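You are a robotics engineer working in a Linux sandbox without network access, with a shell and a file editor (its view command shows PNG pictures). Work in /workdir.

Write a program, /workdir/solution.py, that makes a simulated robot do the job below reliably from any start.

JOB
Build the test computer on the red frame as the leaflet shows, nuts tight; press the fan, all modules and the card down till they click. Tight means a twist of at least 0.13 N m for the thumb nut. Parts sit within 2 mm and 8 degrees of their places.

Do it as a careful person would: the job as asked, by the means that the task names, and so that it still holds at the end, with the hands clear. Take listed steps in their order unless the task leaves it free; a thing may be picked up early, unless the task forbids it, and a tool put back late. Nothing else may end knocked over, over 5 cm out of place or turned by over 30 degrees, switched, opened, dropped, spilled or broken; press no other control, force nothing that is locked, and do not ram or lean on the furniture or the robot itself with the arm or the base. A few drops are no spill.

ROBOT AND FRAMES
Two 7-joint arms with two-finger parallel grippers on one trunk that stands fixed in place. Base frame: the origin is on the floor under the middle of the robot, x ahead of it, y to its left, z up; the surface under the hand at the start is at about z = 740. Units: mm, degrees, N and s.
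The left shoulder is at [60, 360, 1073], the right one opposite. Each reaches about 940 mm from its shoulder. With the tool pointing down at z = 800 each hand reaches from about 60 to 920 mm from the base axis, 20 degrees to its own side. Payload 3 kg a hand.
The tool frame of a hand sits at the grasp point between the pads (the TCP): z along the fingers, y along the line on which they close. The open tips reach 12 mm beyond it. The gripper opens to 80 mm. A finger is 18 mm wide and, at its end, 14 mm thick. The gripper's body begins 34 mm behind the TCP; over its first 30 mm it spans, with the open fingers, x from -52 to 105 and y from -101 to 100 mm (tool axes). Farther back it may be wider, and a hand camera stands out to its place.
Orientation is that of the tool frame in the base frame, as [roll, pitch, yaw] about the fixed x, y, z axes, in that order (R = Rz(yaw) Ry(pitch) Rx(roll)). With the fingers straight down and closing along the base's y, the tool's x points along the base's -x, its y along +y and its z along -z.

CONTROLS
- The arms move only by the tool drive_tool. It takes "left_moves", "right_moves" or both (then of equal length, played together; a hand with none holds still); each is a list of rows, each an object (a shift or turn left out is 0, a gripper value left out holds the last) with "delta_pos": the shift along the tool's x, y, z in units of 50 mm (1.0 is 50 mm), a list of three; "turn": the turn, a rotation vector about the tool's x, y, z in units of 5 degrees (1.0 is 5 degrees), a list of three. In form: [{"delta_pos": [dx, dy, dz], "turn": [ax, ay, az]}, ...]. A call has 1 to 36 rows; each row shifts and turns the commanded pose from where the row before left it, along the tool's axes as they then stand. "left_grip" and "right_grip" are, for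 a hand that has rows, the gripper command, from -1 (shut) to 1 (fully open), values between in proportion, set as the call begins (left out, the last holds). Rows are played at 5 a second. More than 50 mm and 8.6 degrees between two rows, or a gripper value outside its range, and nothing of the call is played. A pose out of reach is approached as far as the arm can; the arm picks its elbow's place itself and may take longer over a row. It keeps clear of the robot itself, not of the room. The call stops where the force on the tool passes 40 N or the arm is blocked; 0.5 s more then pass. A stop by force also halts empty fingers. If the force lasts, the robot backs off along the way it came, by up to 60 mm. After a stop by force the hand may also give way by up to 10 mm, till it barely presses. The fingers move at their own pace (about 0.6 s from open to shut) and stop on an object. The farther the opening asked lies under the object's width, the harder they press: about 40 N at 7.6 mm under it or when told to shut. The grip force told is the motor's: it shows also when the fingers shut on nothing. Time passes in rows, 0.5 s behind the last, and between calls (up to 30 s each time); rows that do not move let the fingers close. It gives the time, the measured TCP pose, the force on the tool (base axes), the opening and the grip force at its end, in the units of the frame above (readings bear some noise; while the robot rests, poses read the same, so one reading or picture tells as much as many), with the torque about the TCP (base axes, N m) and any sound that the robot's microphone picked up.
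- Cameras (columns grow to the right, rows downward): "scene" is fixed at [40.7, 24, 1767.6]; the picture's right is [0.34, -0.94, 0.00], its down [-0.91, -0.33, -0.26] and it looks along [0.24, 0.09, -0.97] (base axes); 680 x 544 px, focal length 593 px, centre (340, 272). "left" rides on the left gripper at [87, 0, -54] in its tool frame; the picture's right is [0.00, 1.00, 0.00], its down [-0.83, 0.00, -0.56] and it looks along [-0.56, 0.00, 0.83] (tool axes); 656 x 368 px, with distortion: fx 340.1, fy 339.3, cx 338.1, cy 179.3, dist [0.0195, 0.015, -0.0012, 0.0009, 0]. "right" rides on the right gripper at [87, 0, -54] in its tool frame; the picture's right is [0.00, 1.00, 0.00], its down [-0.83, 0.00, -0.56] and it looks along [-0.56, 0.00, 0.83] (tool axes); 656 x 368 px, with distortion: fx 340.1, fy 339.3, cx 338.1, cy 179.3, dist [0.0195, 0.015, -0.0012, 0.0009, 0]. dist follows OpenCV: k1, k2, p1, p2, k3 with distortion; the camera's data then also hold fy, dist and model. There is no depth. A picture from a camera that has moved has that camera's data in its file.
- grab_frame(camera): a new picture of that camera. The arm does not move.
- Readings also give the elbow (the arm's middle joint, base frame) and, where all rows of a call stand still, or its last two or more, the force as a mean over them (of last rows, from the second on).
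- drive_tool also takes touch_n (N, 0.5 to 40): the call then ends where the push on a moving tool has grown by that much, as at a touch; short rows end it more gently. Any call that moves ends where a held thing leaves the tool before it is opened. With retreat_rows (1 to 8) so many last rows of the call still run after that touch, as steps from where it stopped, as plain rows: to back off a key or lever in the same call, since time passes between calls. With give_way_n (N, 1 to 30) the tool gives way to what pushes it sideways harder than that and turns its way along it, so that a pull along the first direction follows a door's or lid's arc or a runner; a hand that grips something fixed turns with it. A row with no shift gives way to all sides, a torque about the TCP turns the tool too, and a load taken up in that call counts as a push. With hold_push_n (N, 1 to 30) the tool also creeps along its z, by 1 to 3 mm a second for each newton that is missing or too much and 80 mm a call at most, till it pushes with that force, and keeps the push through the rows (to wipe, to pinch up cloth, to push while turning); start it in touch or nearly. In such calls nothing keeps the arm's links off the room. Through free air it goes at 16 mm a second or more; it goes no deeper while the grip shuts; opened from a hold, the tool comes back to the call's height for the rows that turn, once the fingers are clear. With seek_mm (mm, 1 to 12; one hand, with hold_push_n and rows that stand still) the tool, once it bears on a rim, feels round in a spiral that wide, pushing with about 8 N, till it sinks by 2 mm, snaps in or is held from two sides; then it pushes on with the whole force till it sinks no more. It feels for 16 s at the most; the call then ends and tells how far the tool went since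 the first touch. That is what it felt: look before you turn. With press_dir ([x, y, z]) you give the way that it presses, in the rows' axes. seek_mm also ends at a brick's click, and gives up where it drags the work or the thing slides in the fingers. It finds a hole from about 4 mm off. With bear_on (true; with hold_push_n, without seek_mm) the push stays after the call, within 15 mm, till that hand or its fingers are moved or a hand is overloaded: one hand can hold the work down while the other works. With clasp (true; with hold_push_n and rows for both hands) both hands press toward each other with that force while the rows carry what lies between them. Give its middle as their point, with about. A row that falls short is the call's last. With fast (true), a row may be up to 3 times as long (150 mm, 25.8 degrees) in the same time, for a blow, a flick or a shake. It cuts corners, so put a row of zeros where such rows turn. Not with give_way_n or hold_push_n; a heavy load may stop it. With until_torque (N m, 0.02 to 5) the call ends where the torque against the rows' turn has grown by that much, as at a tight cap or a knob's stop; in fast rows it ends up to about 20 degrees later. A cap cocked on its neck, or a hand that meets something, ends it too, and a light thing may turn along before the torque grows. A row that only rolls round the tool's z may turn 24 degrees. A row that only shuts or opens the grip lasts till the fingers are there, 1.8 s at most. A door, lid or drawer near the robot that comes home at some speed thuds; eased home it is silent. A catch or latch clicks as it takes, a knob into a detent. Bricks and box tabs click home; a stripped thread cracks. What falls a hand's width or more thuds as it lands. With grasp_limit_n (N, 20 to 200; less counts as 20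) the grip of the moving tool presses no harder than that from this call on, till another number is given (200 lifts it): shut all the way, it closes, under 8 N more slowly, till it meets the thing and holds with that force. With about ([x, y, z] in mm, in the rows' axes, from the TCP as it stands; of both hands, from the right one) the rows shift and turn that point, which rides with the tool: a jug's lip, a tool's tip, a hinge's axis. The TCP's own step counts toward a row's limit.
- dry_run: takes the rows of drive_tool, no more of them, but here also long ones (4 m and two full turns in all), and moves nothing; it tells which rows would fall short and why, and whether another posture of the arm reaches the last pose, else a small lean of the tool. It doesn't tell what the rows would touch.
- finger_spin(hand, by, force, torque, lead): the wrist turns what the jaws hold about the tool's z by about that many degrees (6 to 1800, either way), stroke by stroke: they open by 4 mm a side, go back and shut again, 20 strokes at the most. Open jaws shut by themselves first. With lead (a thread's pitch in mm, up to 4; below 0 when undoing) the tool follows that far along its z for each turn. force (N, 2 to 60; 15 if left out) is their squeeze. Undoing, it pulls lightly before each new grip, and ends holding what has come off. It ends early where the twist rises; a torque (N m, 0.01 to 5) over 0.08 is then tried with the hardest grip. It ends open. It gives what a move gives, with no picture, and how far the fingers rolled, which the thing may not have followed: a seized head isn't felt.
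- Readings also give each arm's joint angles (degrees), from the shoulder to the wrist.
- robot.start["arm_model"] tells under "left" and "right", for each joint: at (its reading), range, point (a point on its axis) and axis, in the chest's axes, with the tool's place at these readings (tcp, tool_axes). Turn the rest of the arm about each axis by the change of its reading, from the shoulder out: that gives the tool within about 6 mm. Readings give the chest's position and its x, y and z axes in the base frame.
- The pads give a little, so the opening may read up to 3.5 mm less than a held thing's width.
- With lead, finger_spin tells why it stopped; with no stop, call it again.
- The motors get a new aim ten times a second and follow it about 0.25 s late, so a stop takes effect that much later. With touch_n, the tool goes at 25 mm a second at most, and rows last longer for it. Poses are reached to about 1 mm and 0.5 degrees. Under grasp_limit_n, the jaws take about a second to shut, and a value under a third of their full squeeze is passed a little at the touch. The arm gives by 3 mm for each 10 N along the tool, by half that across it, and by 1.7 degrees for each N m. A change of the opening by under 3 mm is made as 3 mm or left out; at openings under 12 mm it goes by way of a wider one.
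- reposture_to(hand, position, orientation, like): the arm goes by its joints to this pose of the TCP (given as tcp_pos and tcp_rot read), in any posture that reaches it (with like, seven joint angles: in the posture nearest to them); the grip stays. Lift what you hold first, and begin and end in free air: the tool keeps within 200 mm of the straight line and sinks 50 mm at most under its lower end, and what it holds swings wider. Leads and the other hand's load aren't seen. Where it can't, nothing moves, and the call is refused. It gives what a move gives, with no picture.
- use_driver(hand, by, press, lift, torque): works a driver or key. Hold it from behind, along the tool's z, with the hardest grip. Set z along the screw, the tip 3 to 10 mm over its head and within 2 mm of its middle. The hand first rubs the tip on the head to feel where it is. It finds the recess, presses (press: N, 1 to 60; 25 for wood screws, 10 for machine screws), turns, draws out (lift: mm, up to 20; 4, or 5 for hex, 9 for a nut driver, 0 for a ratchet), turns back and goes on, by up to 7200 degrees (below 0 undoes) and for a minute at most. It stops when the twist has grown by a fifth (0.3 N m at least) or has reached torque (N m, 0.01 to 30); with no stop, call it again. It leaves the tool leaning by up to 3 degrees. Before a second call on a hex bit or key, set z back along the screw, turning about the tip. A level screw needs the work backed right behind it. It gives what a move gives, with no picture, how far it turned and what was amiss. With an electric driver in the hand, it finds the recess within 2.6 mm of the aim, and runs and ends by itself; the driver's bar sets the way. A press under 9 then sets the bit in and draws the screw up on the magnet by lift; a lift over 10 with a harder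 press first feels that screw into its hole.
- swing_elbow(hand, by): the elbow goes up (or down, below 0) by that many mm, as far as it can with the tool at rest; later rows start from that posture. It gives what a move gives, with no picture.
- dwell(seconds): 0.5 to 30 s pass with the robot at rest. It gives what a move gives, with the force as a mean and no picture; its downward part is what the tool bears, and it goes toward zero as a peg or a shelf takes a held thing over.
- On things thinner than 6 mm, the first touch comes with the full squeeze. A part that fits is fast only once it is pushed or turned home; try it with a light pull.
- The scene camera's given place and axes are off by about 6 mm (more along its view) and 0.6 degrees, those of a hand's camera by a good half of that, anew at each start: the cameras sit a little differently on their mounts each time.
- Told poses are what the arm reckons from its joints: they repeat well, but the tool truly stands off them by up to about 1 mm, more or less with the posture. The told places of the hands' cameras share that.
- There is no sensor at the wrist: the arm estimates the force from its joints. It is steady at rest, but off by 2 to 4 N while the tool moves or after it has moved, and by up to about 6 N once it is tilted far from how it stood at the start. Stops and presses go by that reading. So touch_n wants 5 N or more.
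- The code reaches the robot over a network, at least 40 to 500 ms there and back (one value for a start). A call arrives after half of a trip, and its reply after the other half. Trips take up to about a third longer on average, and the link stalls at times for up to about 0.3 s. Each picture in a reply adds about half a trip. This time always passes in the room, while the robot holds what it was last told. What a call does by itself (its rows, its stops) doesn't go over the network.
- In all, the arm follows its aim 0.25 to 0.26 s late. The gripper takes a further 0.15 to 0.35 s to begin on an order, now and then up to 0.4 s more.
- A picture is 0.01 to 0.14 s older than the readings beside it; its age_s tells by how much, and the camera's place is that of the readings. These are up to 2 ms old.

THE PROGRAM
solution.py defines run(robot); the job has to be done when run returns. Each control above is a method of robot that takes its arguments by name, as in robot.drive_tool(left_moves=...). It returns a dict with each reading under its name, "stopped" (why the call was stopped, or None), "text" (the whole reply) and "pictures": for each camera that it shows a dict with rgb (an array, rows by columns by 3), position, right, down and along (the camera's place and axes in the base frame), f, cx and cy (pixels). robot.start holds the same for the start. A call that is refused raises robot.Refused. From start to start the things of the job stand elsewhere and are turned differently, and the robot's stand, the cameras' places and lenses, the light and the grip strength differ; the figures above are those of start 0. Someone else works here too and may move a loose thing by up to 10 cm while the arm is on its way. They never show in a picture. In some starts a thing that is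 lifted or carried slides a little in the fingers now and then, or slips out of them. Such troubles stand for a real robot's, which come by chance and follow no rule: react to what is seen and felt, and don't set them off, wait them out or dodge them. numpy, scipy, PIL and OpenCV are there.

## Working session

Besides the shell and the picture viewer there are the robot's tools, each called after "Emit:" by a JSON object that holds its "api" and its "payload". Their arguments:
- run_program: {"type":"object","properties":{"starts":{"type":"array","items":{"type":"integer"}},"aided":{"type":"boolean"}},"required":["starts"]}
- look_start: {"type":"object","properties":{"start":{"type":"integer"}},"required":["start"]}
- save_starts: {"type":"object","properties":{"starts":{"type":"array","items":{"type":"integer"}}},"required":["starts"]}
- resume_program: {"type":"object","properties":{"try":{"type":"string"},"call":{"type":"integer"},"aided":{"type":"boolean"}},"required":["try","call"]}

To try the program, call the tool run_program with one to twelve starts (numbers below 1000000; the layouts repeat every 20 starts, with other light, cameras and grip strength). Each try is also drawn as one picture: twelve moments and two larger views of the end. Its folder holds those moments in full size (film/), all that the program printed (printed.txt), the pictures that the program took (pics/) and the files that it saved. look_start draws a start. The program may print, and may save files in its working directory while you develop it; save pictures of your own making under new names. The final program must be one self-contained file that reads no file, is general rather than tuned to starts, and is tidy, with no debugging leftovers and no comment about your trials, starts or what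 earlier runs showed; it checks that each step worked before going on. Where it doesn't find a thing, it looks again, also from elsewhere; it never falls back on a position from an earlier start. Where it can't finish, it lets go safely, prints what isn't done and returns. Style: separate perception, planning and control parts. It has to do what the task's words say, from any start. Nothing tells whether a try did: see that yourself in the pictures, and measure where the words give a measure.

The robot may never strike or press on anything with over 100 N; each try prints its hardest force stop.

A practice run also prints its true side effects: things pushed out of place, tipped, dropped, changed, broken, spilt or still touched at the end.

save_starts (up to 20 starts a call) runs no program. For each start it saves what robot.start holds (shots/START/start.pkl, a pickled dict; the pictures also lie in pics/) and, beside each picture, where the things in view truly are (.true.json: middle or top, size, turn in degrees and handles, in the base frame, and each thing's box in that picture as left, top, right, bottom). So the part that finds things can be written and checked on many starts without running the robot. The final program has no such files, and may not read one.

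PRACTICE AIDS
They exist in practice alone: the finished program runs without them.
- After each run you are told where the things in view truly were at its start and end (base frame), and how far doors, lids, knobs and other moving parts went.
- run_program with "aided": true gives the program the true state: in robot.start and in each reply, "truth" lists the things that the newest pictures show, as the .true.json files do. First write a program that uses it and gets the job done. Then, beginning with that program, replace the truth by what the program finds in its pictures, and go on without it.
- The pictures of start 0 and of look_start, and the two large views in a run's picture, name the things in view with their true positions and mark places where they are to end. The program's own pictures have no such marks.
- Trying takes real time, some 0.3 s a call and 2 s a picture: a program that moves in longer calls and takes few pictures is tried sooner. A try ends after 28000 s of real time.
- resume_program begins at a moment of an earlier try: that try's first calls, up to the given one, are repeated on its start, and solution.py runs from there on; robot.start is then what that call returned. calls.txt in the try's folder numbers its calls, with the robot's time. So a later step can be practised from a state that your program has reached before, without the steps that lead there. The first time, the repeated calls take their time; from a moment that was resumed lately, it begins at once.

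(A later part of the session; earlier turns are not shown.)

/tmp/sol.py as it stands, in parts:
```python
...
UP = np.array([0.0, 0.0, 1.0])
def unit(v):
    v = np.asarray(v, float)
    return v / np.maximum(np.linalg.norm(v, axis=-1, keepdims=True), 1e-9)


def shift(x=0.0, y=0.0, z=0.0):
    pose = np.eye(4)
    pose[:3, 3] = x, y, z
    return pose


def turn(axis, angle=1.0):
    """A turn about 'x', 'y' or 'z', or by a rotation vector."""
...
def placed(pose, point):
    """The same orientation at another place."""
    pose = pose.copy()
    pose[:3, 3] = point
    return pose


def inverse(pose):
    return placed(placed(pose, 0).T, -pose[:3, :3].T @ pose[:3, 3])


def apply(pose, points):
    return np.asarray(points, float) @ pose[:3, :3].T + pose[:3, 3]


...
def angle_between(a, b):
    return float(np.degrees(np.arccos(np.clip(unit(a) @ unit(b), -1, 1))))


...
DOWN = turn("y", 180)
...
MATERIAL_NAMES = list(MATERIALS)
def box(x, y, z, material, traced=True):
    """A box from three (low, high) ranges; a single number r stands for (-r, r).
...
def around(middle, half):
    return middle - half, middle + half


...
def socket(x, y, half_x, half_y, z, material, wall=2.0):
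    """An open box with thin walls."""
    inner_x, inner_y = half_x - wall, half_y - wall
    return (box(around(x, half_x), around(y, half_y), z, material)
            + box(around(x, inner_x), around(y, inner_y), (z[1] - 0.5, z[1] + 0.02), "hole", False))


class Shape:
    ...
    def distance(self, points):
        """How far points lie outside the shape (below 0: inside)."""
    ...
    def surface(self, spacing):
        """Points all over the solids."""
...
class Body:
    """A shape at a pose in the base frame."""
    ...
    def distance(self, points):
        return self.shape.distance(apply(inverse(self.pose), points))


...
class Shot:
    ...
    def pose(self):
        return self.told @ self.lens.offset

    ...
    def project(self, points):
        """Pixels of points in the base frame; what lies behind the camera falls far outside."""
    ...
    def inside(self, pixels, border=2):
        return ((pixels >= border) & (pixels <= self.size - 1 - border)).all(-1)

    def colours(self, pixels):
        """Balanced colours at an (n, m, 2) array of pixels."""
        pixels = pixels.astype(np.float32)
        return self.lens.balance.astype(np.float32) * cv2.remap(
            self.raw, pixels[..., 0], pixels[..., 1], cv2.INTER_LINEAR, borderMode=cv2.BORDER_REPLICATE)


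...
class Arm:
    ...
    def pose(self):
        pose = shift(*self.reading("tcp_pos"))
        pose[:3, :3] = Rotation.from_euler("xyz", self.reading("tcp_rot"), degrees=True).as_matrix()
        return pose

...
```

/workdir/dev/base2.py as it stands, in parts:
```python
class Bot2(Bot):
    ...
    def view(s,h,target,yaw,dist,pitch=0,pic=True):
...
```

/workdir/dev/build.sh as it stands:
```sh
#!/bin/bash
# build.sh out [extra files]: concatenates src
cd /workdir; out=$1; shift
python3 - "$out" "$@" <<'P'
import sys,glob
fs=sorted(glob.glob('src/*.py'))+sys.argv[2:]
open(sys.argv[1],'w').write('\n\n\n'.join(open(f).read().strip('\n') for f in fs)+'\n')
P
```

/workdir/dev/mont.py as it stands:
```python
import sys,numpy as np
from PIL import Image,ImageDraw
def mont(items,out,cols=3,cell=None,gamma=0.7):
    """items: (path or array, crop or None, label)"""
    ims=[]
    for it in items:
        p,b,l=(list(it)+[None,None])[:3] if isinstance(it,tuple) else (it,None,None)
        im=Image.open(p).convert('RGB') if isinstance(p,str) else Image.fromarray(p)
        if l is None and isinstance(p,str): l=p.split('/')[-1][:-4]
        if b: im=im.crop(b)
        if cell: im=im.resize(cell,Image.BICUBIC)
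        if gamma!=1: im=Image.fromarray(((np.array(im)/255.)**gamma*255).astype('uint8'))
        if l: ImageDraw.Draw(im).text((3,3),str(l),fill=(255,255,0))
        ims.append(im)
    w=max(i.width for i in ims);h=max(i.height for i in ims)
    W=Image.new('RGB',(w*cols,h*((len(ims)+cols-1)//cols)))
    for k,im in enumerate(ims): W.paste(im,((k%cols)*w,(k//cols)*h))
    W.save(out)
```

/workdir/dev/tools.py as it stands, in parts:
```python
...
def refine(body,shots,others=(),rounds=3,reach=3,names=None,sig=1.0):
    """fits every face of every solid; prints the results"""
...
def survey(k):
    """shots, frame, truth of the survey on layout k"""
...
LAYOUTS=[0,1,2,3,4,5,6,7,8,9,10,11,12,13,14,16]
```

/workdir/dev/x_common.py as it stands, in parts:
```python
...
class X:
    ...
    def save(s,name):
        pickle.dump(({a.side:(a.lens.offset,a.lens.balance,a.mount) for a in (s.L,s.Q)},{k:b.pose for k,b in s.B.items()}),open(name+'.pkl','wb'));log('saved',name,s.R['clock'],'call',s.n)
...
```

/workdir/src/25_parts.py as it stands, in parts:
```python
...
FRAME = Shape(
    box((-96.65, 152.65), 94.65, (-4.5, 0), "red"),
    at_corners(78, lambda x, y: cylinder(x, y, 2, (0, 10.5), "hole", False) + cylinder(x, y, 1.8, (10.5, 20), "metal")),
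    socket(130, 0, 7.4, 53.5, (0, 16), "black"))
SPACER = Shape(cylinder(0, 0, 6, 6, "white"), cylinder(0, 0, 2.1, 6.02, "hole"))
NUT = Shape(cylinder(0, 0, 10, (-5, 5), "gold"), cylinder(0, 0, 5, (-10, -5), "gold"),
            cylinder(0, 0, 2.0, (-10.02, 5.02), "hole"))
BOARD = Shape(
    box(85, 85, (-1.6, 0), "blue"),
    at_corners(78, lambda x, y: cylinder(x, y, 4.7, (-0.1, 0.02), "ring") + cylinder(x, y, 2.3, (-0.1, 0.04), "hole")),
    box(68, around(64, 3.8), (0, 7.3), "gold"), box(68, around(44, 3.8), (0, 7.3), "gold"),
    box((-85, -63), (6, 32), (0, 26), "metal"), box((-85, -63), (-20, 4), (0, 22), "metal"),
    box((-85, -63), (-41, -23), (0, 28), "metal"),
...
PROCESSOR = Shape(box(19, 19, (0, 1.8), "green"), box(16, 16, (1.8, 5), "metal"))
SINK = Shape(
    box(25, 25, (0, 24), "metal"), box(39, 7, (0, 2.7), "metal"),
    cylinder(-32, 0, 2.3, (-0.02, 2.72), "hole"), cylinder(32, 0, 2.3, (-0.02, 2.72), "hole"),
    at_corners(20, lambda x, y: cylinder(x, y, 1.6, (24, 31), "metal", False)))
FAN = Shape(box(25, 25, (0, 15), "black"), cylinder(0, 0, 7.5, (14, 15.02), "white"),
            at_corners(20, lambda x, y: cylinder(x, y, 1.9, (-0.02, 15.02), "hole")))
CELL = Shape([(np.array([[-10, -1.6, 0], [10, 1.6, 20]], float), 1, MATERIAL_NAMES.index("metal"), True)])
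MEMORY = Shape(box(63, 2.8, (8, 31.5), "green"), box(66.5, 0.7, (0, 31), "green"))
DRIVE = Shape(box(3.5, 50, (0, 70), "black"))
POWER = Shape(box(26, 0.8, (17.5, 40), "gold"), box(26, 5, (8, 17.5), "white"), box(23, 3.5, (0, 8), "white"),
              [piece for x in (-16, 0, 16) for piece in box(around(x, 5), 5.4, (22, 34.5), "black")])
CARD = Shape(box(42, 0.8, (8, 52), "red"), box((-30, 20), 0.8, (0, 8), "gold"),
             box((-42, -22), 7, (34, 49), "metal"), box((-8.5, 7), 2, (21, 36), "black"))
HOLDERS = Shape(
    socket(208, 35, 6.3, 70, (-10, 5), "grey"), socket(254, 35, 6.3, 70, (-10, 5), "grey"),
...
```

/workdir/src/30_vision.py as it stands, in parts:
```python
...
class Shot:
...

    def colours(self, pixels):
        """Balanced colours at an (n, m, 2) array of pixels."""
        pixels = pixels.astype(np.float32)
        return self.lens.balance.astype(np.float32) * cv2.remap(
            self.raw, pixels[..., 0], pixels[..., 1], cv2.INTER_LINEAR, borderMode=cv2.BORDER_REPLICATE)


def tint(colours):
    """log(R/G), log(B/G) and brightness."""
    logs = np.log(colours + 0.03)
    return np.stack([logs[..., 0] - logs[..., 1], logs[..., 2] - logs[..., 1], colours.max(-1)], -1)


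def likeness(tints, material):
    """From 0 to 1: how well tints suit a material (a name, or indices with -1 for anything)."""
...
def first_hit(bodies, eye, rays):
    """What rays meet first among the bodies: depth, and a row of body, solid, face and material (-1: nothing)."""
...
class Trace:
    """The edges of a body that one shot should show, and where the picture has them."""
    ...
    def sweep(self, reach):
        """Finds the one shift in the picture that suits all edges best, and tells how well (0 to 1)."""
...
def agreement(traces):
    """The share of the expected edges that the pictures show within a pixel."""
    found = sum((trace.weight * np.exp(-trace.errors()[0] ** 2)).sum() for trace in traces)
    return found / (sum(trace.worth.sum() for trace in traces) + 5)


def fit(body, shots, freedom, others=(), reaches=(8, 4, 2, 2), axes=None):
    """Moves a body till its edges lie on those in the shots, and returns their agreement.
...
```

```bash
cd /workdir && d=runs/017_start6; sed 's/  */ /g; s/\[ /[/g; s/stopped in row//; s/(right hand)://; s/TOUCH.s line, as far along as th/TOUCH/' $d/log.txt | tail -n +41 | grep -v "at grip\|lifted\|hover55" | cut -c1-200
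```

```text
 inhand hover10 0.59 [0.08 0. -0.02 0.16 0.23 0.07] [1.15 -0.13 10.57]
 base 0.60 [-0.04 -0.01 -0.05 0.1 -0.01 0. ]
 settled [-0.2 0.18 0.36 0.15 0.34 -0.15] [-2. -2.9 2.5]
 down [0.1 -0.32 -1.14 0.05 0.34 -0.05] F [0.7 -3.9 6.5] gap 36.2 t 249.9 []
 inhand seated 0.48 [0.21 -0.03 -0.17 0.2 -0.09 0. ] [1.36 -0.16 10.4 ]
 check 0.18 [-0.44 0.38 -1.61 -0.02 0.06 0.7 ] [([508.0, 38.0, 776.0], -88.0, 0, [774.0, 779.0])]
saved processor 253.6 call 67
cell fit1 0.70 [0.54 -0.1 0.05 0.35 0.09 -0.28] [516.54 -325.1 748.05]
cell fit2 0.72 [-0.73 0.04 -0.71 0.05 -0.03 -0.04] [515.81 -325.07 747.33]
 closed 0.0 29.6 [1.8 0.3 0. ] [3.26 -1.07 11.37 0.9 -0.46 0.23] 272.4
 inhand closed 0.46 [0.05 -0.19 0.01 0.01 -0.04 -0.16] [3.59 0.24 35.37]
 base 0.12 [0.5 0.74 -2.05 0.06 0.05 0.42]
 inhand hover13 0.11 [0.11 -0.35 0.02 -0.1 -0.08 -0.09] [3.68 -0.73 35.38]
 base 0.12 [0.06 0.75 0.35 -0.03 0.03 0.26]
 settled [0.31 0.2 -0.1 0.01 -0.25 0.08] [1.9 -1.7 -1.2]
 down [-0.09 0.3 -3.6 0.01 -0.25 0.08] F [0.9 1.7 2.4] gap 0.0 t 289.4 ['stops so far: 5, the hardest at 55 N']
 down [0.11 0.3 -5.9 0.01 -0.25 0.08] F [-0.6 2.2 1.2] gap 0.0 t 290.5 ['stops so far: 5, the hardest at 55 N']
 down [0.31 0.6 -8.4 0.01 -0.25 0.08] F [1.1 0.8 0. ] gap 0.0 t 291.5 ['stops so far: 5, the hardest at 55 N']
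 down [-0.09 0.5 -12.9 0.01 -0.25 0.08] F [0.1 -0.9 0.3] gap 0.0 t 292.8 ['stops so far: 5, the hardest at 55 N']
 inhand seated 0.05 [-0.17 0.32 -0.57 0.11 0.06 0.03] [3.51 -0.41 34.81]
 check 0.16 [-0.18 0.14 -1. -0.02 -0.07 0.02] [([516.0, -325.0, 758.0], 0.0, 2, [748.0, 768.0])]
saved cell 296.0 call 101
sink fit1 0.63 [0.52 -0.09 -0.21 0.07 -0.32 0.17] [355.52 84.91 747.79]
sink fit2 0.63 [0.1 -0.12 0.09 0.08 -0.38 -0.06] [355.62 84.79 747.88]
 closed 49.3 38.1 [1.4 -0.7 1.5] [0.33 -0.21 -0.37 0.02 0.33 -0.11] 308.2
 inhand closed 0.73 [-0.15 -0.31 -0.06 -0.14 0.32 0.06] [-0.09 -0.05 28.57]
 base 0.08 [0.18 0.47 -0.63 0. -0.01 -0.04]
 inhand hover15 0.70 [0.08 0.03 -0.02 -0.04 -0.12 0.2 ] [-0.07 -0.08 28.59]
 base 0.07 [0.15 0.14 -0.04 0. 0. 0.03]
 settled [0.6 0.15 -0.3 -0.01 0.13 -0.41] [1.4 -1.1 -0.8]
 down [0.7 0.25 1.6 -0.01 0.13 -0.41] F [0.5 0.8 0.7] gap 49.3 t 329.3 ['stops so far: 5, the hardest at 55 N', " 10  TOUCH's line, as far along as "]
 down [0.8 0.65 1.3 -0.3 -0.07 -0.41] F [-0.7 -0.2 15. ] gap 49.3 t 330.7 ['stops so far: 5, the hardest at 55 N']
 down [1.3 1.45 0.6 0.4 -0.07 -0.41] F [-9.5 -4.1 37. ] gap 49.4 t 332.6 ['stops so far: 5, the hardest at 55 N']
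 inhand seated 0.66 [-0.28 -0.04 -0.37 0.08 -0.79 0.04] [-0.36 -0.12 28.22]
 check 0.24 [-0.06 0.61 0.28 -0.22 -0.13 -0.32] [([523.0, 40.0, 794.0], -90.0, 0, [778.0, 810.0])]
saved sink 336.3 call 132
fan fit1 0.42 [0.57 0.07 2.29 4.78 0.41 -0.36] [637.57 -344.93 751.79]
fan fit2 0.34 [-0.03 -0.36 0.31 0.55 0.22 0.21] [637.54 -345.28 752.1 ]
 closed 49.1 38.1 [2. 0. -0.1] [0.1 -0.12 0.37 -0.15 0.1 -0.08] 349.7
 inhand closed 0.26 [0.06 -0.11 0.03 -0.33 -0.26 0.09] [-0.06 -0.03 15.41]
 base 0.13 [0.29 0.57 0.01 -0.01 0.02 0.22]
 inhand hover13 0.28 [0.03 -0.05 0.01 -0.06 -0.31 -0.22] [0.08 -0.02 15.43]
 base 0.14 [-0.44 0.08 0.39 -0.03 0.01 0.32]
 settled [0.02 -0.36 0.88 0.14 -0.21 0.01] [1.2 0.6 -0.1]
 down [0.32 0.14 7.38 0.13 -0.11 0.01] F [0.2 1.3 0.8] gap 49.1 t 368.3 ['stops so far: 5, the hardest at 55 N', " 7  TOUCH's line, as far along as t"]
 down [-0.08 0.34 6.88 -0.27 -0.02 0.02] F [2.3 0.2 5.4] gap 49.1 t 370.2 ['stops so far: 5, the hardest at 55 N', " 7  TOUCH's line, as far along as t"]
 down [2.02 1.24 3.08 -0.07 -0.01 0.01] F [-0.9 -4.4 27.5] gap 49.1 t 372.5 ['stops so far: 5, the hardest at 55 N']
 down [3.42 1.94 2.18 -0.06 -0.51 0.01] F [1.5 -0.4 5.2] gap 49.1 t 374.3 ['heard: snap', 'stops so far: 6, the hardest at 55 N', ' 6  the force on the tool passed its limit at 45 N (the readings are 
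 inhand seated 0.58 [-0.84 0. 0.19 -0.02 -1.86 0.09] [-0.76 -0.02 15.61]
 check 0.23 [0.51 0.58 0.81 0.2 -0.01 0.13] [([524.0, 41.0, 810.0], -89.0, 0, [803.0, 818.0])]
saved fan 378.5 call 160
memory0 fit1 0.71 [-0.12 0.02 0.16 -0.03 0.18 0.01] [560.88 -179.98 748.16]
memory0 fit2 0.71 [-0.39 -0.18 0.48 -0.29 0.28 0.05] [560.49 -180.16 748.64]
 closed 5.0 38.1 [0.2 0.2 1.2] [0.03 -0.03 -0.04 0.12 -0.16 0.14] 388.8
 inhand closed 0.50 [-0. 0.05 -0. -0.08 -0.13 -0.02] [0.13 0. 33.96]
 base 0.11 [0.03 0.47 0.69 -0.05 0.02 0.11]
 inhand hover13 0.68 [-0.01 0.05 -0.01 -0.11 -0.04 -0.04] [0.08 -0.03 33.94]
 base 0.10 [-0.31 0.16 -0.02 -0.04 0.02 0.08]
 settled [-0.24 0.06 0.4 0.06 -0.11 0.37] [0. -2.2 0.6]
 down [0.66 -0.04 1.8 0.16 -0.11 0.37] F [1.9 0.2 -0.2] gap 5.0 t 405.3 ['stops so far: 6, the hardest at 55 N', " 9  TOUCH's line, as far along as t"]
 down [0.56 -0.14 1.7 0.16 -0.11 0.37] F [1.1 -0.4 1.7] gap 5.0 t 407.2 ['stops so far: 6, the hardest at 55 N', " 4  TOUCH's line, as far along as t"]
 down [0.86 -0.14 1.4 0.16 -0.21 0.37] F [-3.1 -4.5 22.5] gap 5.0 t 409.1 ['stops so far: 6, the hardest at 55 N']
 down [3.06 0.86 0.5 0.06 -0.11 0.37] F [0.5 1.2 3.8] gap 5.0 t 410.9 ['stops so far: 7, the hardest at 55 N', ' 6  the force on the tool passed its limit at 41 N (the readings are from after the stop
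 inhand seated 0.51 [-0.26 0.15 -0.6 0.33 0.36 -0.38] [-0.18 0.12 33.34]
 check 0.01 [-0.01 0. -0. 0. -0.01 0.07] [([617.0, 33.0, 758.0], -88.0, 116, [748.0, 767.0])]
saved memory0 414.1 call 188
drive fit1 0.80 [0.14 -0. 0.14 -0.01 -0.07 0.09] [566.14 -282. 748.14]
drive fit2 0.70 [-0.16 -0.04 0.13 0.07 0.04 0.09] [565.98 -282.04 748.27]
 closed 7.0 37.9 [0. -1. 0.8] [0.06 0.3 0.23 -0.16 0.23 -0.18] 424.4
 inhand closed 0.49 [-0.03 0.07 0. 0.15 0.02 0.1 ] [-0.22 -0.07 62.23]
 base 0.21 [-0.16 0.07 -0.06 0. 0. 0.06]
 inhand hover22 0.57 [-0.63 -0.03 -0.03 0.07 -0.32 -0.08] [-1.06 0. 62.19]
 base 0.25 [-0.38 -0.05 -0.68 0.02 0.02 0.24]
 settled [0.16 0.29 0.09 0.17 -0.33 0.22] [0.6 -0.1 -1.2]
 down [0.86 1.29 17.29 0.07 -0.33 0.12] F [0.5 1.3 0.3] gap 7.0 t 438.1 ['stops so far: 7, the hardest at 55 N', " 6  TOUCH's line, as far along as t"]
 down [0.36 0.69 16.99 -0.13 -0.73 -0.08] F [0.1 -0.5 1.8] gap 7.0 t 439.8 ['stops so far: 7, the hardest at 55 N', " 5  TOUCH's line, as far along as t"]
 down [1.36 0.79 16.19 -0.03 -0.83 0.22] F [1.4 -0.6 3. ] gap 7.0 t 442.0 ['stops so far: 7, the hardest at 55 N', " 7  TOUCH's line, as far along as t"]
 down [-0.44 1.19 7.09 0.08 -0.73 1.22] F [-0.3 -2.5 4.5] gap 7.0 t 445.4 ['stops so far: 7, the hardest at 55 N', " 14  TOUCH's line, as far along as "]
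 inhand seated 0.30 [0.67 0.05 0.84 0.02 -0.54 0.23] [-0.4 0.05 63.03]
 check 0.29 [-0.11 0.24 -0.64 -0.28 -0.08 0.83] [([530.0, -101.0, 802.0], -88.0, 11, [758.0, 845.0])]
saved drive 448.6 call 214
power fit1 0.66 [0.18 -0.45 0.3 -1.06 0.04 -0. ] [373.18 -238.45 748.3 ]
power fit2 0.65 [0.07 -0.22 -0.14 -0.26 -0.1 0.16] [373.25 -238.68 748.15]
 closed 9.4 38.3 [0.4 -1.6 0.6] [0.08 0.24 -0.04 -0.17 0.05 0.35] 462.1
 inhand closed 0.54 [-0.66 -0.12 -0.2 0.33 0.65 -0.36] [-0.8 -0.18 35.76]
```

View /workdir/runs/017_start6/film.png

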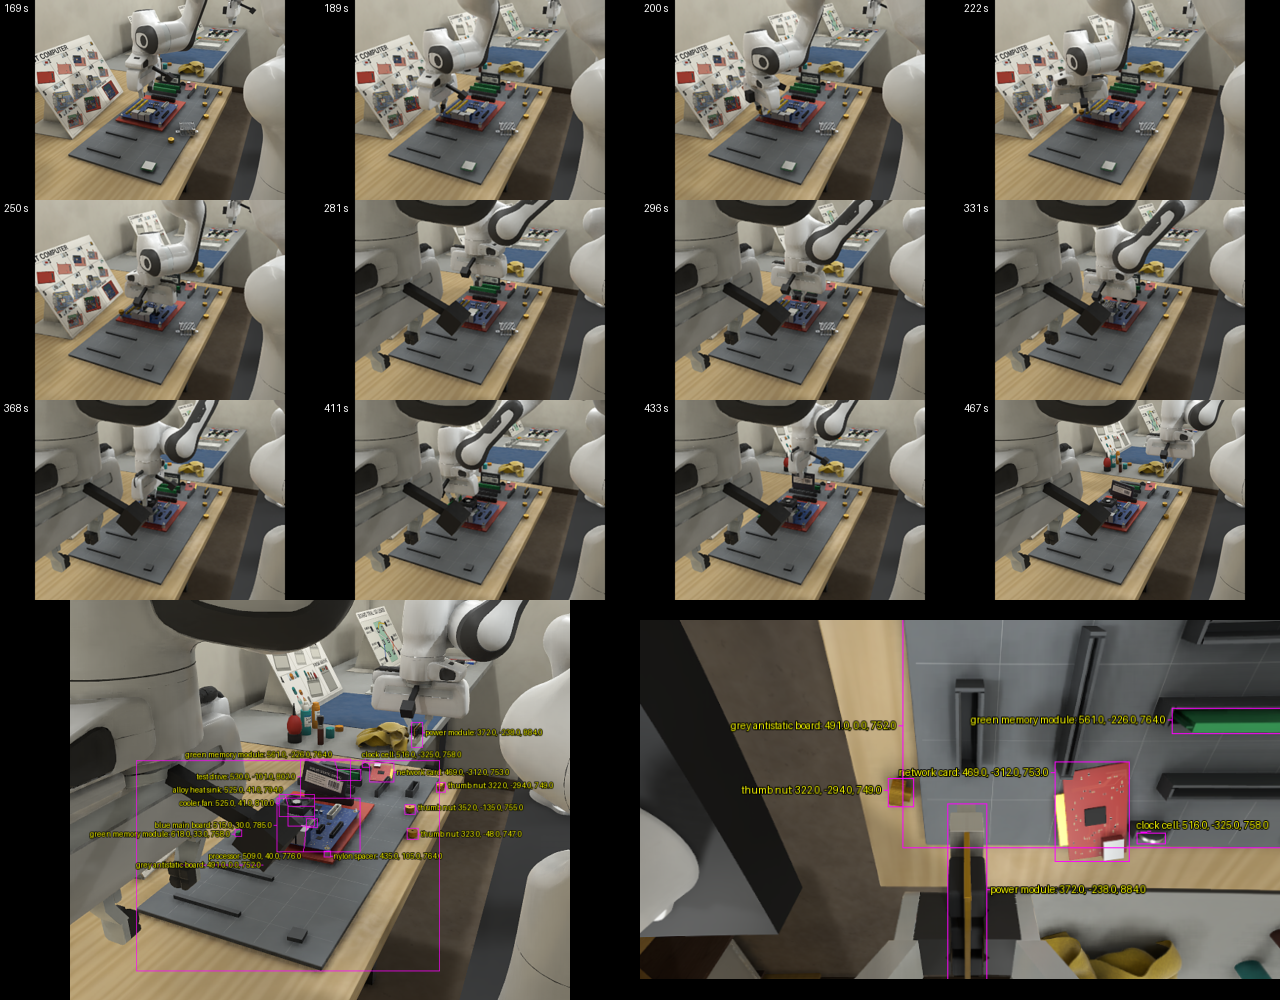

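```bash
cd /workdir
grep -h -o '{"name": "grey antistatic board"[^}]*}' runs/017_start6/pics/*.true.json 2>/dev/null | head -2; ls runs/017_start6/pics | tail -3
cat > /tmp/a.py <<'E'
from tools import *
def ortho(s,F,z,u0,u1,v0,v1,k):
    U,V=np.meshgrid(np.arange(u0,u1,1/k),np.arange(v1,v0,-1/k));P=apply(F.pose,np.stack([U,V,0*U+z],-1));px=s.project(P)
    return (np.clip(s.colours(px),0,1)**0.8*255*s.inside(px)[...,None]).astype('uint8')
for k in (4,9,12,2,5):
    S,F,T=survey(k)
    B=Body(Shape(box((-320,376),(-185,115),(-18,-10),'grey')),F.pose)
    import sol
    print(k,end='');refine(B,S[1:],[F],rounds=4,reach=6,sig=5)
    B=Body(Shape(box((-168,-162),(-38,82),(-10,-3),'grey'),box((-270,-264),(-38,82),(-10,-3),'grey')),F.pose)
    if k in(4,): refine(B,S[4:],[F],rounds=4,reach=6,sig=5)
S,F,T=survey(4);print(F.pose[:3,3])
im=ortho(S[4],F,-3,-330,-130,-100,110,3)
from PIL import Image;Image.fromarray(im).save('/tmp/m1.png')
g=im.mean(2);row=g[(110-20)*3];print([round(-330+i/3,1) for i in np.flatnonzero(np.diff((row<np.median(row[60:560])*0.86)*1))])
for u in (-164,-265):
    c=g[:,int((u+330)*3)];print([round(110-i/3,1) for i in np.flatnonzero(np.diff((c<np.median(row[60:560])*0.86)*1))])
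E
dev/py /tmp/a.py
```

```text
396_right.png
403_right.json
403_right.png
4  0 grey (-320.7,378.9)  (-187.5,119.3)  (-18.0?,-8.6)
  0 grey (-168.2,-165.2)  (-34.6?,83.3?)  (0.2?,0.2?)
  1 grey (-268.9?,-264.4?)  (-34.6?,82.4?)  (-9.8?,-3.5?)
9  0 grey (-322.0,378.8)  (-190.1,120.7)  (-18.0?,-11.2)
12  0 grey (-322.1,377.5)  (-189.7,121.0)  (-18.0?,-10.5)
2  0 grey (-321.4,376.1)  (-188.6,118.4)  (-18.0?,-8.3)
5  0 grey (-322.5,379.9)  (-189.4,120.5)  (-18.0?,-9.4)
[574.38 178.5  756.09]
[np.float64(-282.3), np.float64(-279.3), np.float64(-271.7), np.float64(-268.7), np.float64(-218.7), np.float64(-203.3), np.float64(-183.0), np.float64(-176.7)]
[]
[np.float64(103.7), np.float64(99.3), np.float64(83.7), np.float64(79.7), np.float64(78.0), np.float64(75.3), np.float64(64.0), np.float64(60.0), np.float64(58.3), np.float64(53.3), np.float64(49.7), np.float64(47.7), np.float64(42.3), np.float64(41.7), np.float64(41.3), np.float64(37.3), np.float64(28.7)]
```

```bash
cd /workdir && python3 - <<'E'
s=open('src/25_parts.py').read()
i=s.index('HOLDERS = Shape(')
s=s[:i]+'''
# The work mat with what is fixed on it, in the axes of the frame as that stands on it at first.
MAT = Shape(box((-322, 378), (-190, 120), (-18, -10), "grey"), box(1500, 1500, (-80, -18), "hole", False))
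HOLDERS = Shape(
    socket(208, 35, 6.3, 70, (-10, 5), "grey"), socket(254, 35, 6.3, 70, (-10, 5), "grey"),
    socket(310, 40, 6.8, 53.3, (-10, 5), "grey"), socket(353, -10, 4.7, 13.2, (-10, 0.7), "grey"),
    socket(253, -87, 45.3, 4.1, (-10, 6), "grey"), socket(266, -153, 29.2, 8.2, (-10, 5.4), "grey"),
    [piece for x in (-180, -280) for piece in box(around(x, 3), (-38, 82), (-10, -3), "grey", False)],
    box(around(-282, 12), around(-135, 12), (-10, -3), "grey", False))
LEAFLET = Shape(box((-80, 355), (0, 20), (-20, 320), "hole", False))
LEAFLET_POSE = shift(0, 164, -18) @ turn("x", -36.4)
FRAME_TOP = 758.0  # the frame on the mat on the table
'''
open('src/25_parts.py','w').write(s)
E
cat > src/26_kinds.py <<'E'
class Pinch:
    """A way to hold a part: a point that lies between the pads, depth mm ahead of the TCP.

    Without a tilt the fingers point down the part's z, and close along its y turned by yaw.
    """

    def __init__(self, point, yaw, width, depth, cost=0.0):
        self.pose = shift(*point) @ turn("z", yaw) @ DOWN
        self.width, self.depth, self.cost = width, depth, cost


class Kind:
    """A sort of part: how it shows in a picture, how it can stand or lie, and how it can be held.

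    cue and spot: what marks it out from above, and the radius of that mark.
    stances: the turns in which it can rest, each with the yaw after which it looks the same again.
    turns: the yaws in which it fits its place.  stands: its poses in the mat's holders.
    """

    def __init__(self, name, shape, cue, spot, stances, pinches, turns=(0,), stands=()):
        self.name, self.shape, self.cue, self.spot = name, shape, cue, spot
        self.stances, self.pinches, self.turns, self.stands = stances, pinches, turns, stands
        self.round = stances[0][1] == 0
        self.cloud = shape.surface(max(shape.radius / 12, 2.0))

    def orientations(self):
        step = float(np.clip(np.degrees(6 / self.shape.radius), 9, 30))
        return [turn("z", yaw) @ stance for stance, period in self.stances
                for yaw in np.linspace(0, period, max(int(period / step), 1), endpoint=False)]


def all_round(point, width, depth):
    return [Pinch(point, yaw, width, depth) for yaw in range(0, 180, 15)]


def tipped(axis, period, *angles):
    return [(turn(axis, angle), period) for angle in angles]


SPACERS = Kind("spacer", SPACER, "bright", 6, tipped("y", 0, 0) + tipped("y", 180, 90), all_round((0, 0, 0), 12, 8))
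NUTS = Kind("thumb nut", NUT, "gold", 10, tipped("y", 0, 0, 180) + tipped("y", 360, 45, 90),
            all_round((0, 0, 0), 20, 10))
BOARDS = Kind("board", BOARD, "blue", 80, tipped("y", 360, 0), [Pinch((-10, 9, 3.5), 90, 42.5, 10)])
PROCESSORS = Kind("processor", PROCESSOR, "green", 22, tipped("y", 90, 0), [Pinch((0, 0, 0.9), 0, 38, 10)],
                  stands=[shift(-282, -135, -3) @ turn("z", 5)])
CELLS = Kind("clock cell", CELL, "bright", 8, tipped("x", 180, 0) + tipped("x", 0, 90), [Pinch((0, 0, 16), 0, 3.2, 8)],
             stands=[shift(353, -10, -10) @ turn("z", 90)])
SINKS = Kind("heat sink", SINK, "ribbed", 25, tipped("y", 180, 0), [Pinch((0, 0, 21), 0, 50, 8)], turns=(0, 180))
FANS = Kind("fan", FAN, "dark", 25, tipped("y", 90, 0), [Pinch((0, 0, 7.5), yaw, 50, 7.5) for yaw in (0, 90)],
            turns=(0, 90, 180, 270))
MEMORIES = Kind("memory module", MEMORY, "green", 25, tipped("x", 180, 0, 90), [Pinch((0, 0, 26), 0, 5.6, 8)],
                stands=[shift(x, 35, -10) @ turn("z", 90) for x in (208, 254)])
DRIVES = Kind("drive", DRIVE, "dark", 40, tipped("y", 180, 0, 90), [Pinch((0, 0, 58), 90, 7, 4)],
              stands=[shift(310, 40, -10)])
POWERS = Kind("power module", POWER, "gold", 20, tipped("x", 180, 0) + tipped("x", 360, 90),
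              [Pinch((0, 0, 28), 0, 10.8, 8)], stands=[shift(266, -153, -10)])
CARDS = Kind("card", CARD, "red", 32, tipped("x", 360, 0, 90, -90), [Pinch((22, 0, 44), 0, 1.6, 5)],
             stands=[shift(253, -87, -10) @ turn("z", yaw) for yaw in (0, 180)])

# What is in the kit, large parts first.
KIT = {BOARDS: 1, DRIVES: 1, MEMORIES: 2, CARDS: 1, POWERS: 1, SINKS: 1, FANS: 1, PROCESSORS: 1, CELLS: 1,
       NUTS: 4, SPACERS: 4}


class Part(Body):
    def __init__(self, kind, pose):
        super().__init__(kind.shape, pose)
        self.kind = kind

    @property
    def cloud(self):
        return apply(self.pose, self.kind.cloud)
E
cat > src/35_finding.py <<'E'
# ----------------------------------------------------------------------------
# Perception, second part: finding the frame and the parts
# ----------------------------------------------------------------------------

SEEN = 0.3  # the agreement from which a thing counts as seen


def find_frame(shot):
    """The frame, if the shot shows it as a red oblong."""
    guesses = []
    red = (likeness(tint(shot.raw), "red") > 0.5).astype(np.uint8)
    for outline in cv2.findContours(red, cv2.RETR_EXTERNAL, cv2.CHAIN_APPROX_NONE)[0]:
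        rays = shot.rays(outline[:, 0])
        points = shot.eye + rays * (FRAME_TOP - shot.eye[2]) / rays[:, 2:]
        middle, sides, angle = cv2.minAreaRect(points[:, :2].astype(np.float32))
        if 210 < max(sides) < 360 and 160 < min(sides) < 280:
            for yaw, off in itertools.product(angle + 90 * (sides[1] > sides[0]) + np.array([0, 180]),
                                              {0, round((max(sides) - 250) / 2), round((250 - max(sides)) / 2)}):
                frame = Body(FRAME, shift(*middle, FRAME_TOP) @ turn("z", yaw) @ shift(off - 28))
                guesses.append((fit(frame, [shot], np.array([8, 8, 3, 0, 0, 3]), reaches=(14, 4, 2)), frame))
    score, frame = max(guesses, key=lambda guess: guess[0], default=(0, None))
    return frame if score > 0.45 else None


def balance_colours(lens, shots, mat):
    """Sets a camera's colour balance so that the mat is grey."""
    points = apply(mat.pose, [(x, y, -10) for x in range(-300, 360, 6) for y in range(-180, -100, 6)])
    colours = [shot.colours(shot.project(points)[None, shot.shows(points)])[0]
               for shot in shots if shot.shows(points).any()]
    lens.balance = lens.balance * 0.45 / np.median(np.concatenate(colours), 0)


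class Scene:
    """Where everything is believed to be."""

    def __init__(self, frame):
        self.frame = frame
        self.mat, self.holders = Body(MAT, frame.pose), Body(HOLDERS, frame.pose)
        self.leaflet = Body(LEAFLET, frame.pose @ LEAFLET_POSE)
        self.loose, self.built = [], []

    @property
    def bodies(self):
        return [self.frame, self.holders, *self.built, *self.loose]

    def obstacles(self, *left_out):
        return [body for body in (self.mat, self.leaflet, *self.bodies) if body not in left_out]

    def move_computer(self, motion, moved):
        """Lets the frame and all that is built on it follow the one body that was seen to have moved."""
        for body in (self.frame, *self.built):
            if body is not moved:
                body.pose = motion @ body.pose

    def heights(self, points, bodies):
        """How high the bodies reach over and under the points, and their material there."""
        eye = np.r_[points[:, :2].mean(0), 1e6]
        rays = np.c_[points[:, :2], np.full(len(points), FRAME_TOP)] - eye
        depth, what = first_hit(bodies, eye, rays)
        return eye[2] + depth * rays[:, 2], what[:, 3]

    def drop(self, part):
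        """How far a part would sink till it rests on the table, the mat or the computer."""
        cloud = part.cloud
        ground = self.heights(cloud, [self.mat, self.frame, *self.built])[0]
        return float(np.quantile(cloud[:, 2] - ground, 0.01))


class TopView:
    """Shots laid together as if seen from straight above, a millimetre to the cell."""

    def __init__(self, shots, scene):
        x, y = np.meshgrid(np.arange(-480, 520.0), np.arange(-300, 260.0))
        self.points = apply(scene.mat.pose, np.stack([x, y, np.full_like(x, -2)], -1))
        coarse = self.points[2::4, 2::4].reshape(-1, 3)
        worth = np.array([shot.worth(coarse) for shot in shots])
        best = np.where(worth.max(0) > 0, worth.argmax(0), -1).reshape(-1, x.shape[1] // 4).repeat(4, 0).repeat(4, 1)
        self.colours = np.full(self.points.shape, 0.45, np.float32)
        for number, shot in enumerate(shots):
            self.colours[best == number] = shot.colours(shot.project(self.points))[best == number]
        self.scene, self.tints = scene, tint(self.colours)

    def cue(self, name):
        """From 0 to 1 for each cell, with what the known things account for left out."""
        darkest = self.colours.min(-1)
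        if name == "bright":
            cue, materials = np.clip((darkest - 0.3) / 0.6, 0, 1), ("white", "metal")
        elif name == "dark":
            cue, materials = np.clip((0.4 - self.tints[..., 2]) / 0.2, 0, 1), ("black", "grey")
        elif name == "ribbed":
            cue, materials = np.clip(np.abs(darkest - cv2.blur(darkest, (5, 5))) / 0.1, 0, 1), MATERIAL_NAMES
        else:
            cue, materials = likeness(self.tints, name).astype(np.float32) ** 2, (name,)
        expected = self.scene.heights(self.points[2::4, 2::4].reshape(-1, 3), self.scene.bodies)[1]
        known = np.isin(expected, [MATERIAL_NAMES.index(material) for material in materials])
        known = cv2.dilate(known.reshape(-1, cue.shape[1] // 4).astype(np.uint8), np.ones((3, 3), np.uint8))
        return np.where(known.repeat(4, 0).repeat(4, 1), np.median(cue), cue)

    def spots(self, kind, count):
        """The places that look most like this kind of part."""
        cue, step = self.cue(kind.cue), max(kind.spot // 8, 1)
        cue, spot = cv2.blur(cue, (step, step))[::step, ::step], kind.spot / step
        response = cv2.GaussianBlur(cue, (0, 0), 0.6 * spot) - cv2.GaussianBlur(cue, (0, 0), 1.4 * spot)
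        peaks = (response >= cv2.dilate(response, np.ones((int(spot) * 2 + 1,) * 2, np.uint8))) & (response > 0.025)
        return self.points[::step, ::step][peaks][np.argsort(-response[peaks])[:count]]


def best_shots(shots, point, radius, count=2):
    """The shots that show most of what lies round a point."""
    ring = point + radius * np.array([(0, 0, 0), (1, 0, 0), (-1, 0, 0), (0, 1, 0), (0, -1, 0)])
    worth = np.array([shot.worth(ring) @ shot.shows(ring) * shot.shows(ring).sum() for shot in shots])
    return [shots[i] for i in np.argsort(-worth)[:count] if worth[i] > 0]


def guesses_at(kind, point, scene):
    """A part in each of its stances and yaws, resting with its middle over a point."""
    guesses = []
    for orientation in kind.orientations():
        part = Part(kind, placed(orientation, point - apply(orientation, kind.shape.bounds.mean(0))))
        part.pose = shift(z=-scene.drop(part)) @ part.pose
        guesses.append(part)
    return guesses


def best_guess(guesses, shots, others, reach, tries=3):
    """Fits the likeliest guesses, each known to within reach mm, and returns the best with its agreement."""
    shot = shots[0]
    pixels = int(np.clip(reach * shot.focal[0] / np.linalg.norm(guesses[0].middle - shot.eye), 9, 40))
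    scores = [Trace(shot, guess, [*others, *shot.riders]).sweep(pixels) for guess in guesses]
    fitted = []
    for i in np.argsort(scores)[::-1][:tries]:
        part = Part(guesses[i].kind, guesses[i].pose)
        small = part.shape.radius < 20
        freedom = np.array([reach, reach, 2, 3, 3, 10] if small else [reach, reach, 5, 8, 8, 8])
        fit(part, shots[:1], freedom * (1, 1, 0.1, 0.1, 0.1, 1), others, (pixels, 6))
        fitted.append((fit(part, shots, freedom, others, (6, 4, 3, 2)), part))
    return max(fitted, key=lambda entry: entry[0])


def overlap(a, b):
    """Whether two bodies take up much the same room."""
    return min(a.distance(b.middle[None])[0], b.distance(a.middle[None])[0]) < 1


def find_parts(kind, count, shots, view, scene):
    """Up to count parts of a kind that the shots show and that the scene does not hold yet."""
    found = []
    for stand in kind.stands:
        part = Part(kind, scene.holders.pose @ stand)
        near = best_shots(shots, part.middle, kind.spot, 3)
        if near:
            found.append((fit(part, near, np.array([2, 2, 1, 2, 2, 2]), scene.bodies, (5, 3, 2)) + 0.1, part))
    if sum(score > SEEN + 0.2 for score, _ in found) < count:
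        for point in view.spots(kind, 2 * count + 4):
            near = best_shots(shots, point, kind.spot)
            if near:
                found.append(best_guess(guesses_at(kind, point, scene), near, scene.bodies, 6 + kind.spot / 4))
    parts = []
    for score, part in sorted(found, key=lambda entry: -entry[0]):
        part.score = score
        if score > SEEN and not any(overlap(part, other) for other in (*parts, *scene.loose, *scene.built)):
            parts.append(part)
    return parts
E
python3 - <<'E'
s=open('/workdir/src/30_vision.py').read()
s=s.replace('''    def colours(self, pixels):''','''    def shows(self, points):
        """Which points lie in the picture and are not hidden by the hand."""
        inside = self.inside(self.project(points), 4)
        inside[inside] = first_hit(self.riders, self.eye, points[inside] - self.eye)[0] > 1
        return inside

    def worth(self, points):
        """How well the shot shows points: best from near by and from straight above."""
        rays = points - self.eye
        return self.shows(points) * unit(rays)[:, 2] ** 4 / np.linalg.norm(rays, axis=1)

    def colours(self, pixels):''')
open('/workdir/src/30_vision.py','w').write(s)
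E
cat > dev/t_find.py <<'E'
from tools import *
NAMES={'nylon spacer':SPACERS,'thumb nut':NUTS,'blue main board':BOARDS,'processor':PROCESSORS,'alloy heat sink':SINKS,'test drive':DRIVES,'clock cell':CELLS,'cooler fan':FANS,'green memory module':MEMORIES,'power module':POWERS,'network card':CARDS}
def one(k,S,F,T):
    t0=time.time();sc=Scene(F);V=TopView(S,sc);out=[]
    for kind,n in KIT.items():
        P=find_parts(kind,n,S,V,sc);sc.loose+=P[:n];tr=[t for t in T if NAMES.get(t['name']) is kind];r=[]
        for i,p in enumerate(P[:n+1]):
            d=[np.linalg.norm(np.array(t['centre'])[:2]-p.middle[:2]) for t in tr]
            s='%d'%(p.score*100)
            if i>=n: s='('+s+')'
            elif d:
                t=tr[np.argmin(d)];tilt=angle_between(p.pose[:3,2],UP)
                if kind is SPACERS: tilt=min(tilt,180-tilt);t=dict(t,tilt=min(t['tilt'],180-t['tilt']))
                if min(d)>4: s+='!%d'%min(d)
                elif abs(tilt-t['tilt'])>6: s+='/t%d:%d'%(tilt,t['tilt'])
            r.append(s)
        out.append(kind.name[-4:]+' '+' '.join(r)+' MISS'*max(0,n-len(P)))
    im=(np.clip(V.colours,0,1)**0.8*255).astype('uint8');im=np.ascontiguousarray(im)
    for p in sc.loose:
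        q=apply(inverse(sc.mat.pose),p.cloud)[:,:2]+(480,300);cv2.polylines(im,[cv2.convexHull(q.astype(np.int32))],True,(255,0,255))
    cv2.imwrite(f'/tmp/top{k}.png',im[...,::-1])
    return f'{k} {time.time()-t0:.0f}s '+' | '.join(out)
def job(k): return one(k,*survey(k))
if __name__=='__main__':
    from multiprocessing import Pool
    cv2.setNumThreads(1)
    for r in Pool(2).imap(job,[int(a) for a in sys.argv[1:]] or LAYOUTS): print(r,flush=True)
E
export OMP_NUM_THREADS=1 OPENBLAS_NUM_THREADS=1; dev/py dev/t_find.py
```

```text
0 38s oard 79 | rive 93 | dule 97 92 | card 62 (50) | dule 61 | sink 64 (59) | fan 91 (47) | ssor 78 | cell 74 |  nut 89 86 86 85 | acer 87 78 72 63 (62)
1 34s oard 63 | rive 83 | dule 82 81 | card 69 (32) | dule 61 | sink 48 (36) | fan 85 (31) | ssor 83 | cell 83 |  nut 84 83 78 72/t49:90 (37) | acer 77 71!317 71/t6:0 69 (63)
2 28s oard 58 | rive 91 | dule 99 98 | card 65 | dule 67 | sink 56 (45) | fan 87 (41) | ssor 73 | cell 78 |  nut 78 78 69 63/t40:90 (46) | acer 74 72 70!124 63 (51)
3 34s oard 72 | rive 91 | dule 96 90 | card 39 (38) | dule 59 | sink 45/t2:11 (34) | fan 88 (42) | ssor 75 | cell 69 |  nut 86 85 84 83 (38) | acer 75 70 69 69 (60)
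4 39s oard  MISS | rive 55!351 (49) | dule 96 94 | card 72 | dule 62 | sink 62 (56) | fan 86 (32) | ssor 78 | cell 69 |  nut 88 83 82 74 (42) | acer 75 62 60 55 (54)
5 33s oard 69 | rive 72 | dule 72 66 | card 59 (44) | dule 65 | sink 68 (42) | fan 84 | ssor 70 | cell 77 |  nut 88 88 86 83 (58) | acer 77!4 75/t10:0 56!259 49!322 (49)
6 32s oard 58 | rive 73 | dule 98 97 | card 53 | dule 63 | sink 45 (37) | fan 85 | ssor 79 | cell 85 |  nut 83 81 59/t40:90 39/t41:0 (38) | acer 71 69 69 60!346 (58)
7 34s oard 72 | rive 95 | dule 96 95 | card 59 (40) | dule 59 | sink 69 (32) | fan 86 (32) | ssor 71 | cell 74 |  nut 80 80 76 65!333 (55) | acer 80 71 71 66 (60)
8 29s oard 59 | rive 87 | dule 96 85 | card 59 | dule 56 | sink 36 (32) | fan 71 | ssor 70 | cell 71 |  nut 78 70 63/t46:90 57 (39) | acer 66 60 59 58/t6:0 (48)
9 34s oard 61 | rive 81 | dule 92 84 | card 66 (30) | dule 59 | sink 51!7 (30) | fan 86 (37) | ssor 71 | cell 72 |  nut 82 78 74 69 (36) | acer 75 72/t9:0 72 70/t6:0 (41)
10 37s oard 67 | rive 93 | dule 99 95 | card 67 (31) | dule 67 | sink 30!6 | fan 89 (31) | ssor 71 | cell 72 |  nut 80 78 78 65 (37) | acer 76 71/t8:0 52 51 (47)
11 33s oard 71 | rive 86 | dule 92 91 | card 63 (35) | dule 58 | sink 43!32 (31) | fan 83 | ssor 88 | cell 74 |  nut 84 83 71 66 (33) | acer 72 71/t8:0 69 67 (53)
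12 36s oard 68 | rive 87 | dule 90 83 | card 58 (38) | dule 67 | sink 69 | fan 84 (50) | ssor 77 | cell 71 |  nut 88 87 85 83 | acer 78 71 71 70!118 (61)
13 21s oard 54 | rive 88 | dule 93 92 | card 68 | dule 59 | sink 58 | fan 36!4 | ssor 64 | cell 75 |  nut 84 79 65 MISS | acer 69 63 50 42!237 (38)
14 30s oard  MISS | rive 74 | dule 92 87 | card 67 | dule 64 | sink 69 (35) | fan 84 (37) | ssor 65 | cell 54!548 (54) |  nut 86 85 63 61!6 (36) | acer 67 66 66 65 (51)
16 27s oard 68 | rive 86 | dule 96 93 | card 76 | dule 58 | sink 64 (48) | fan 92 (35) | ssor 79 | cell 70 |  nut 68 67 58/t39:90 50 (43) | acer 72 69 68!355 60 (53)
```

```bash
cd /workdir && cat > /tmp/a.py <<'E'
from tools import *
it=[(f'/tmp/top{k}.png',(60,20,960,500),str(k)) for k in (1,5,14,16)]
mont(it,'/tmp/m1.png',cols=2,gamma=1,cell=(810,432))
E
dev/py /tmp/a.py && echo ok
```

```text
ok
```

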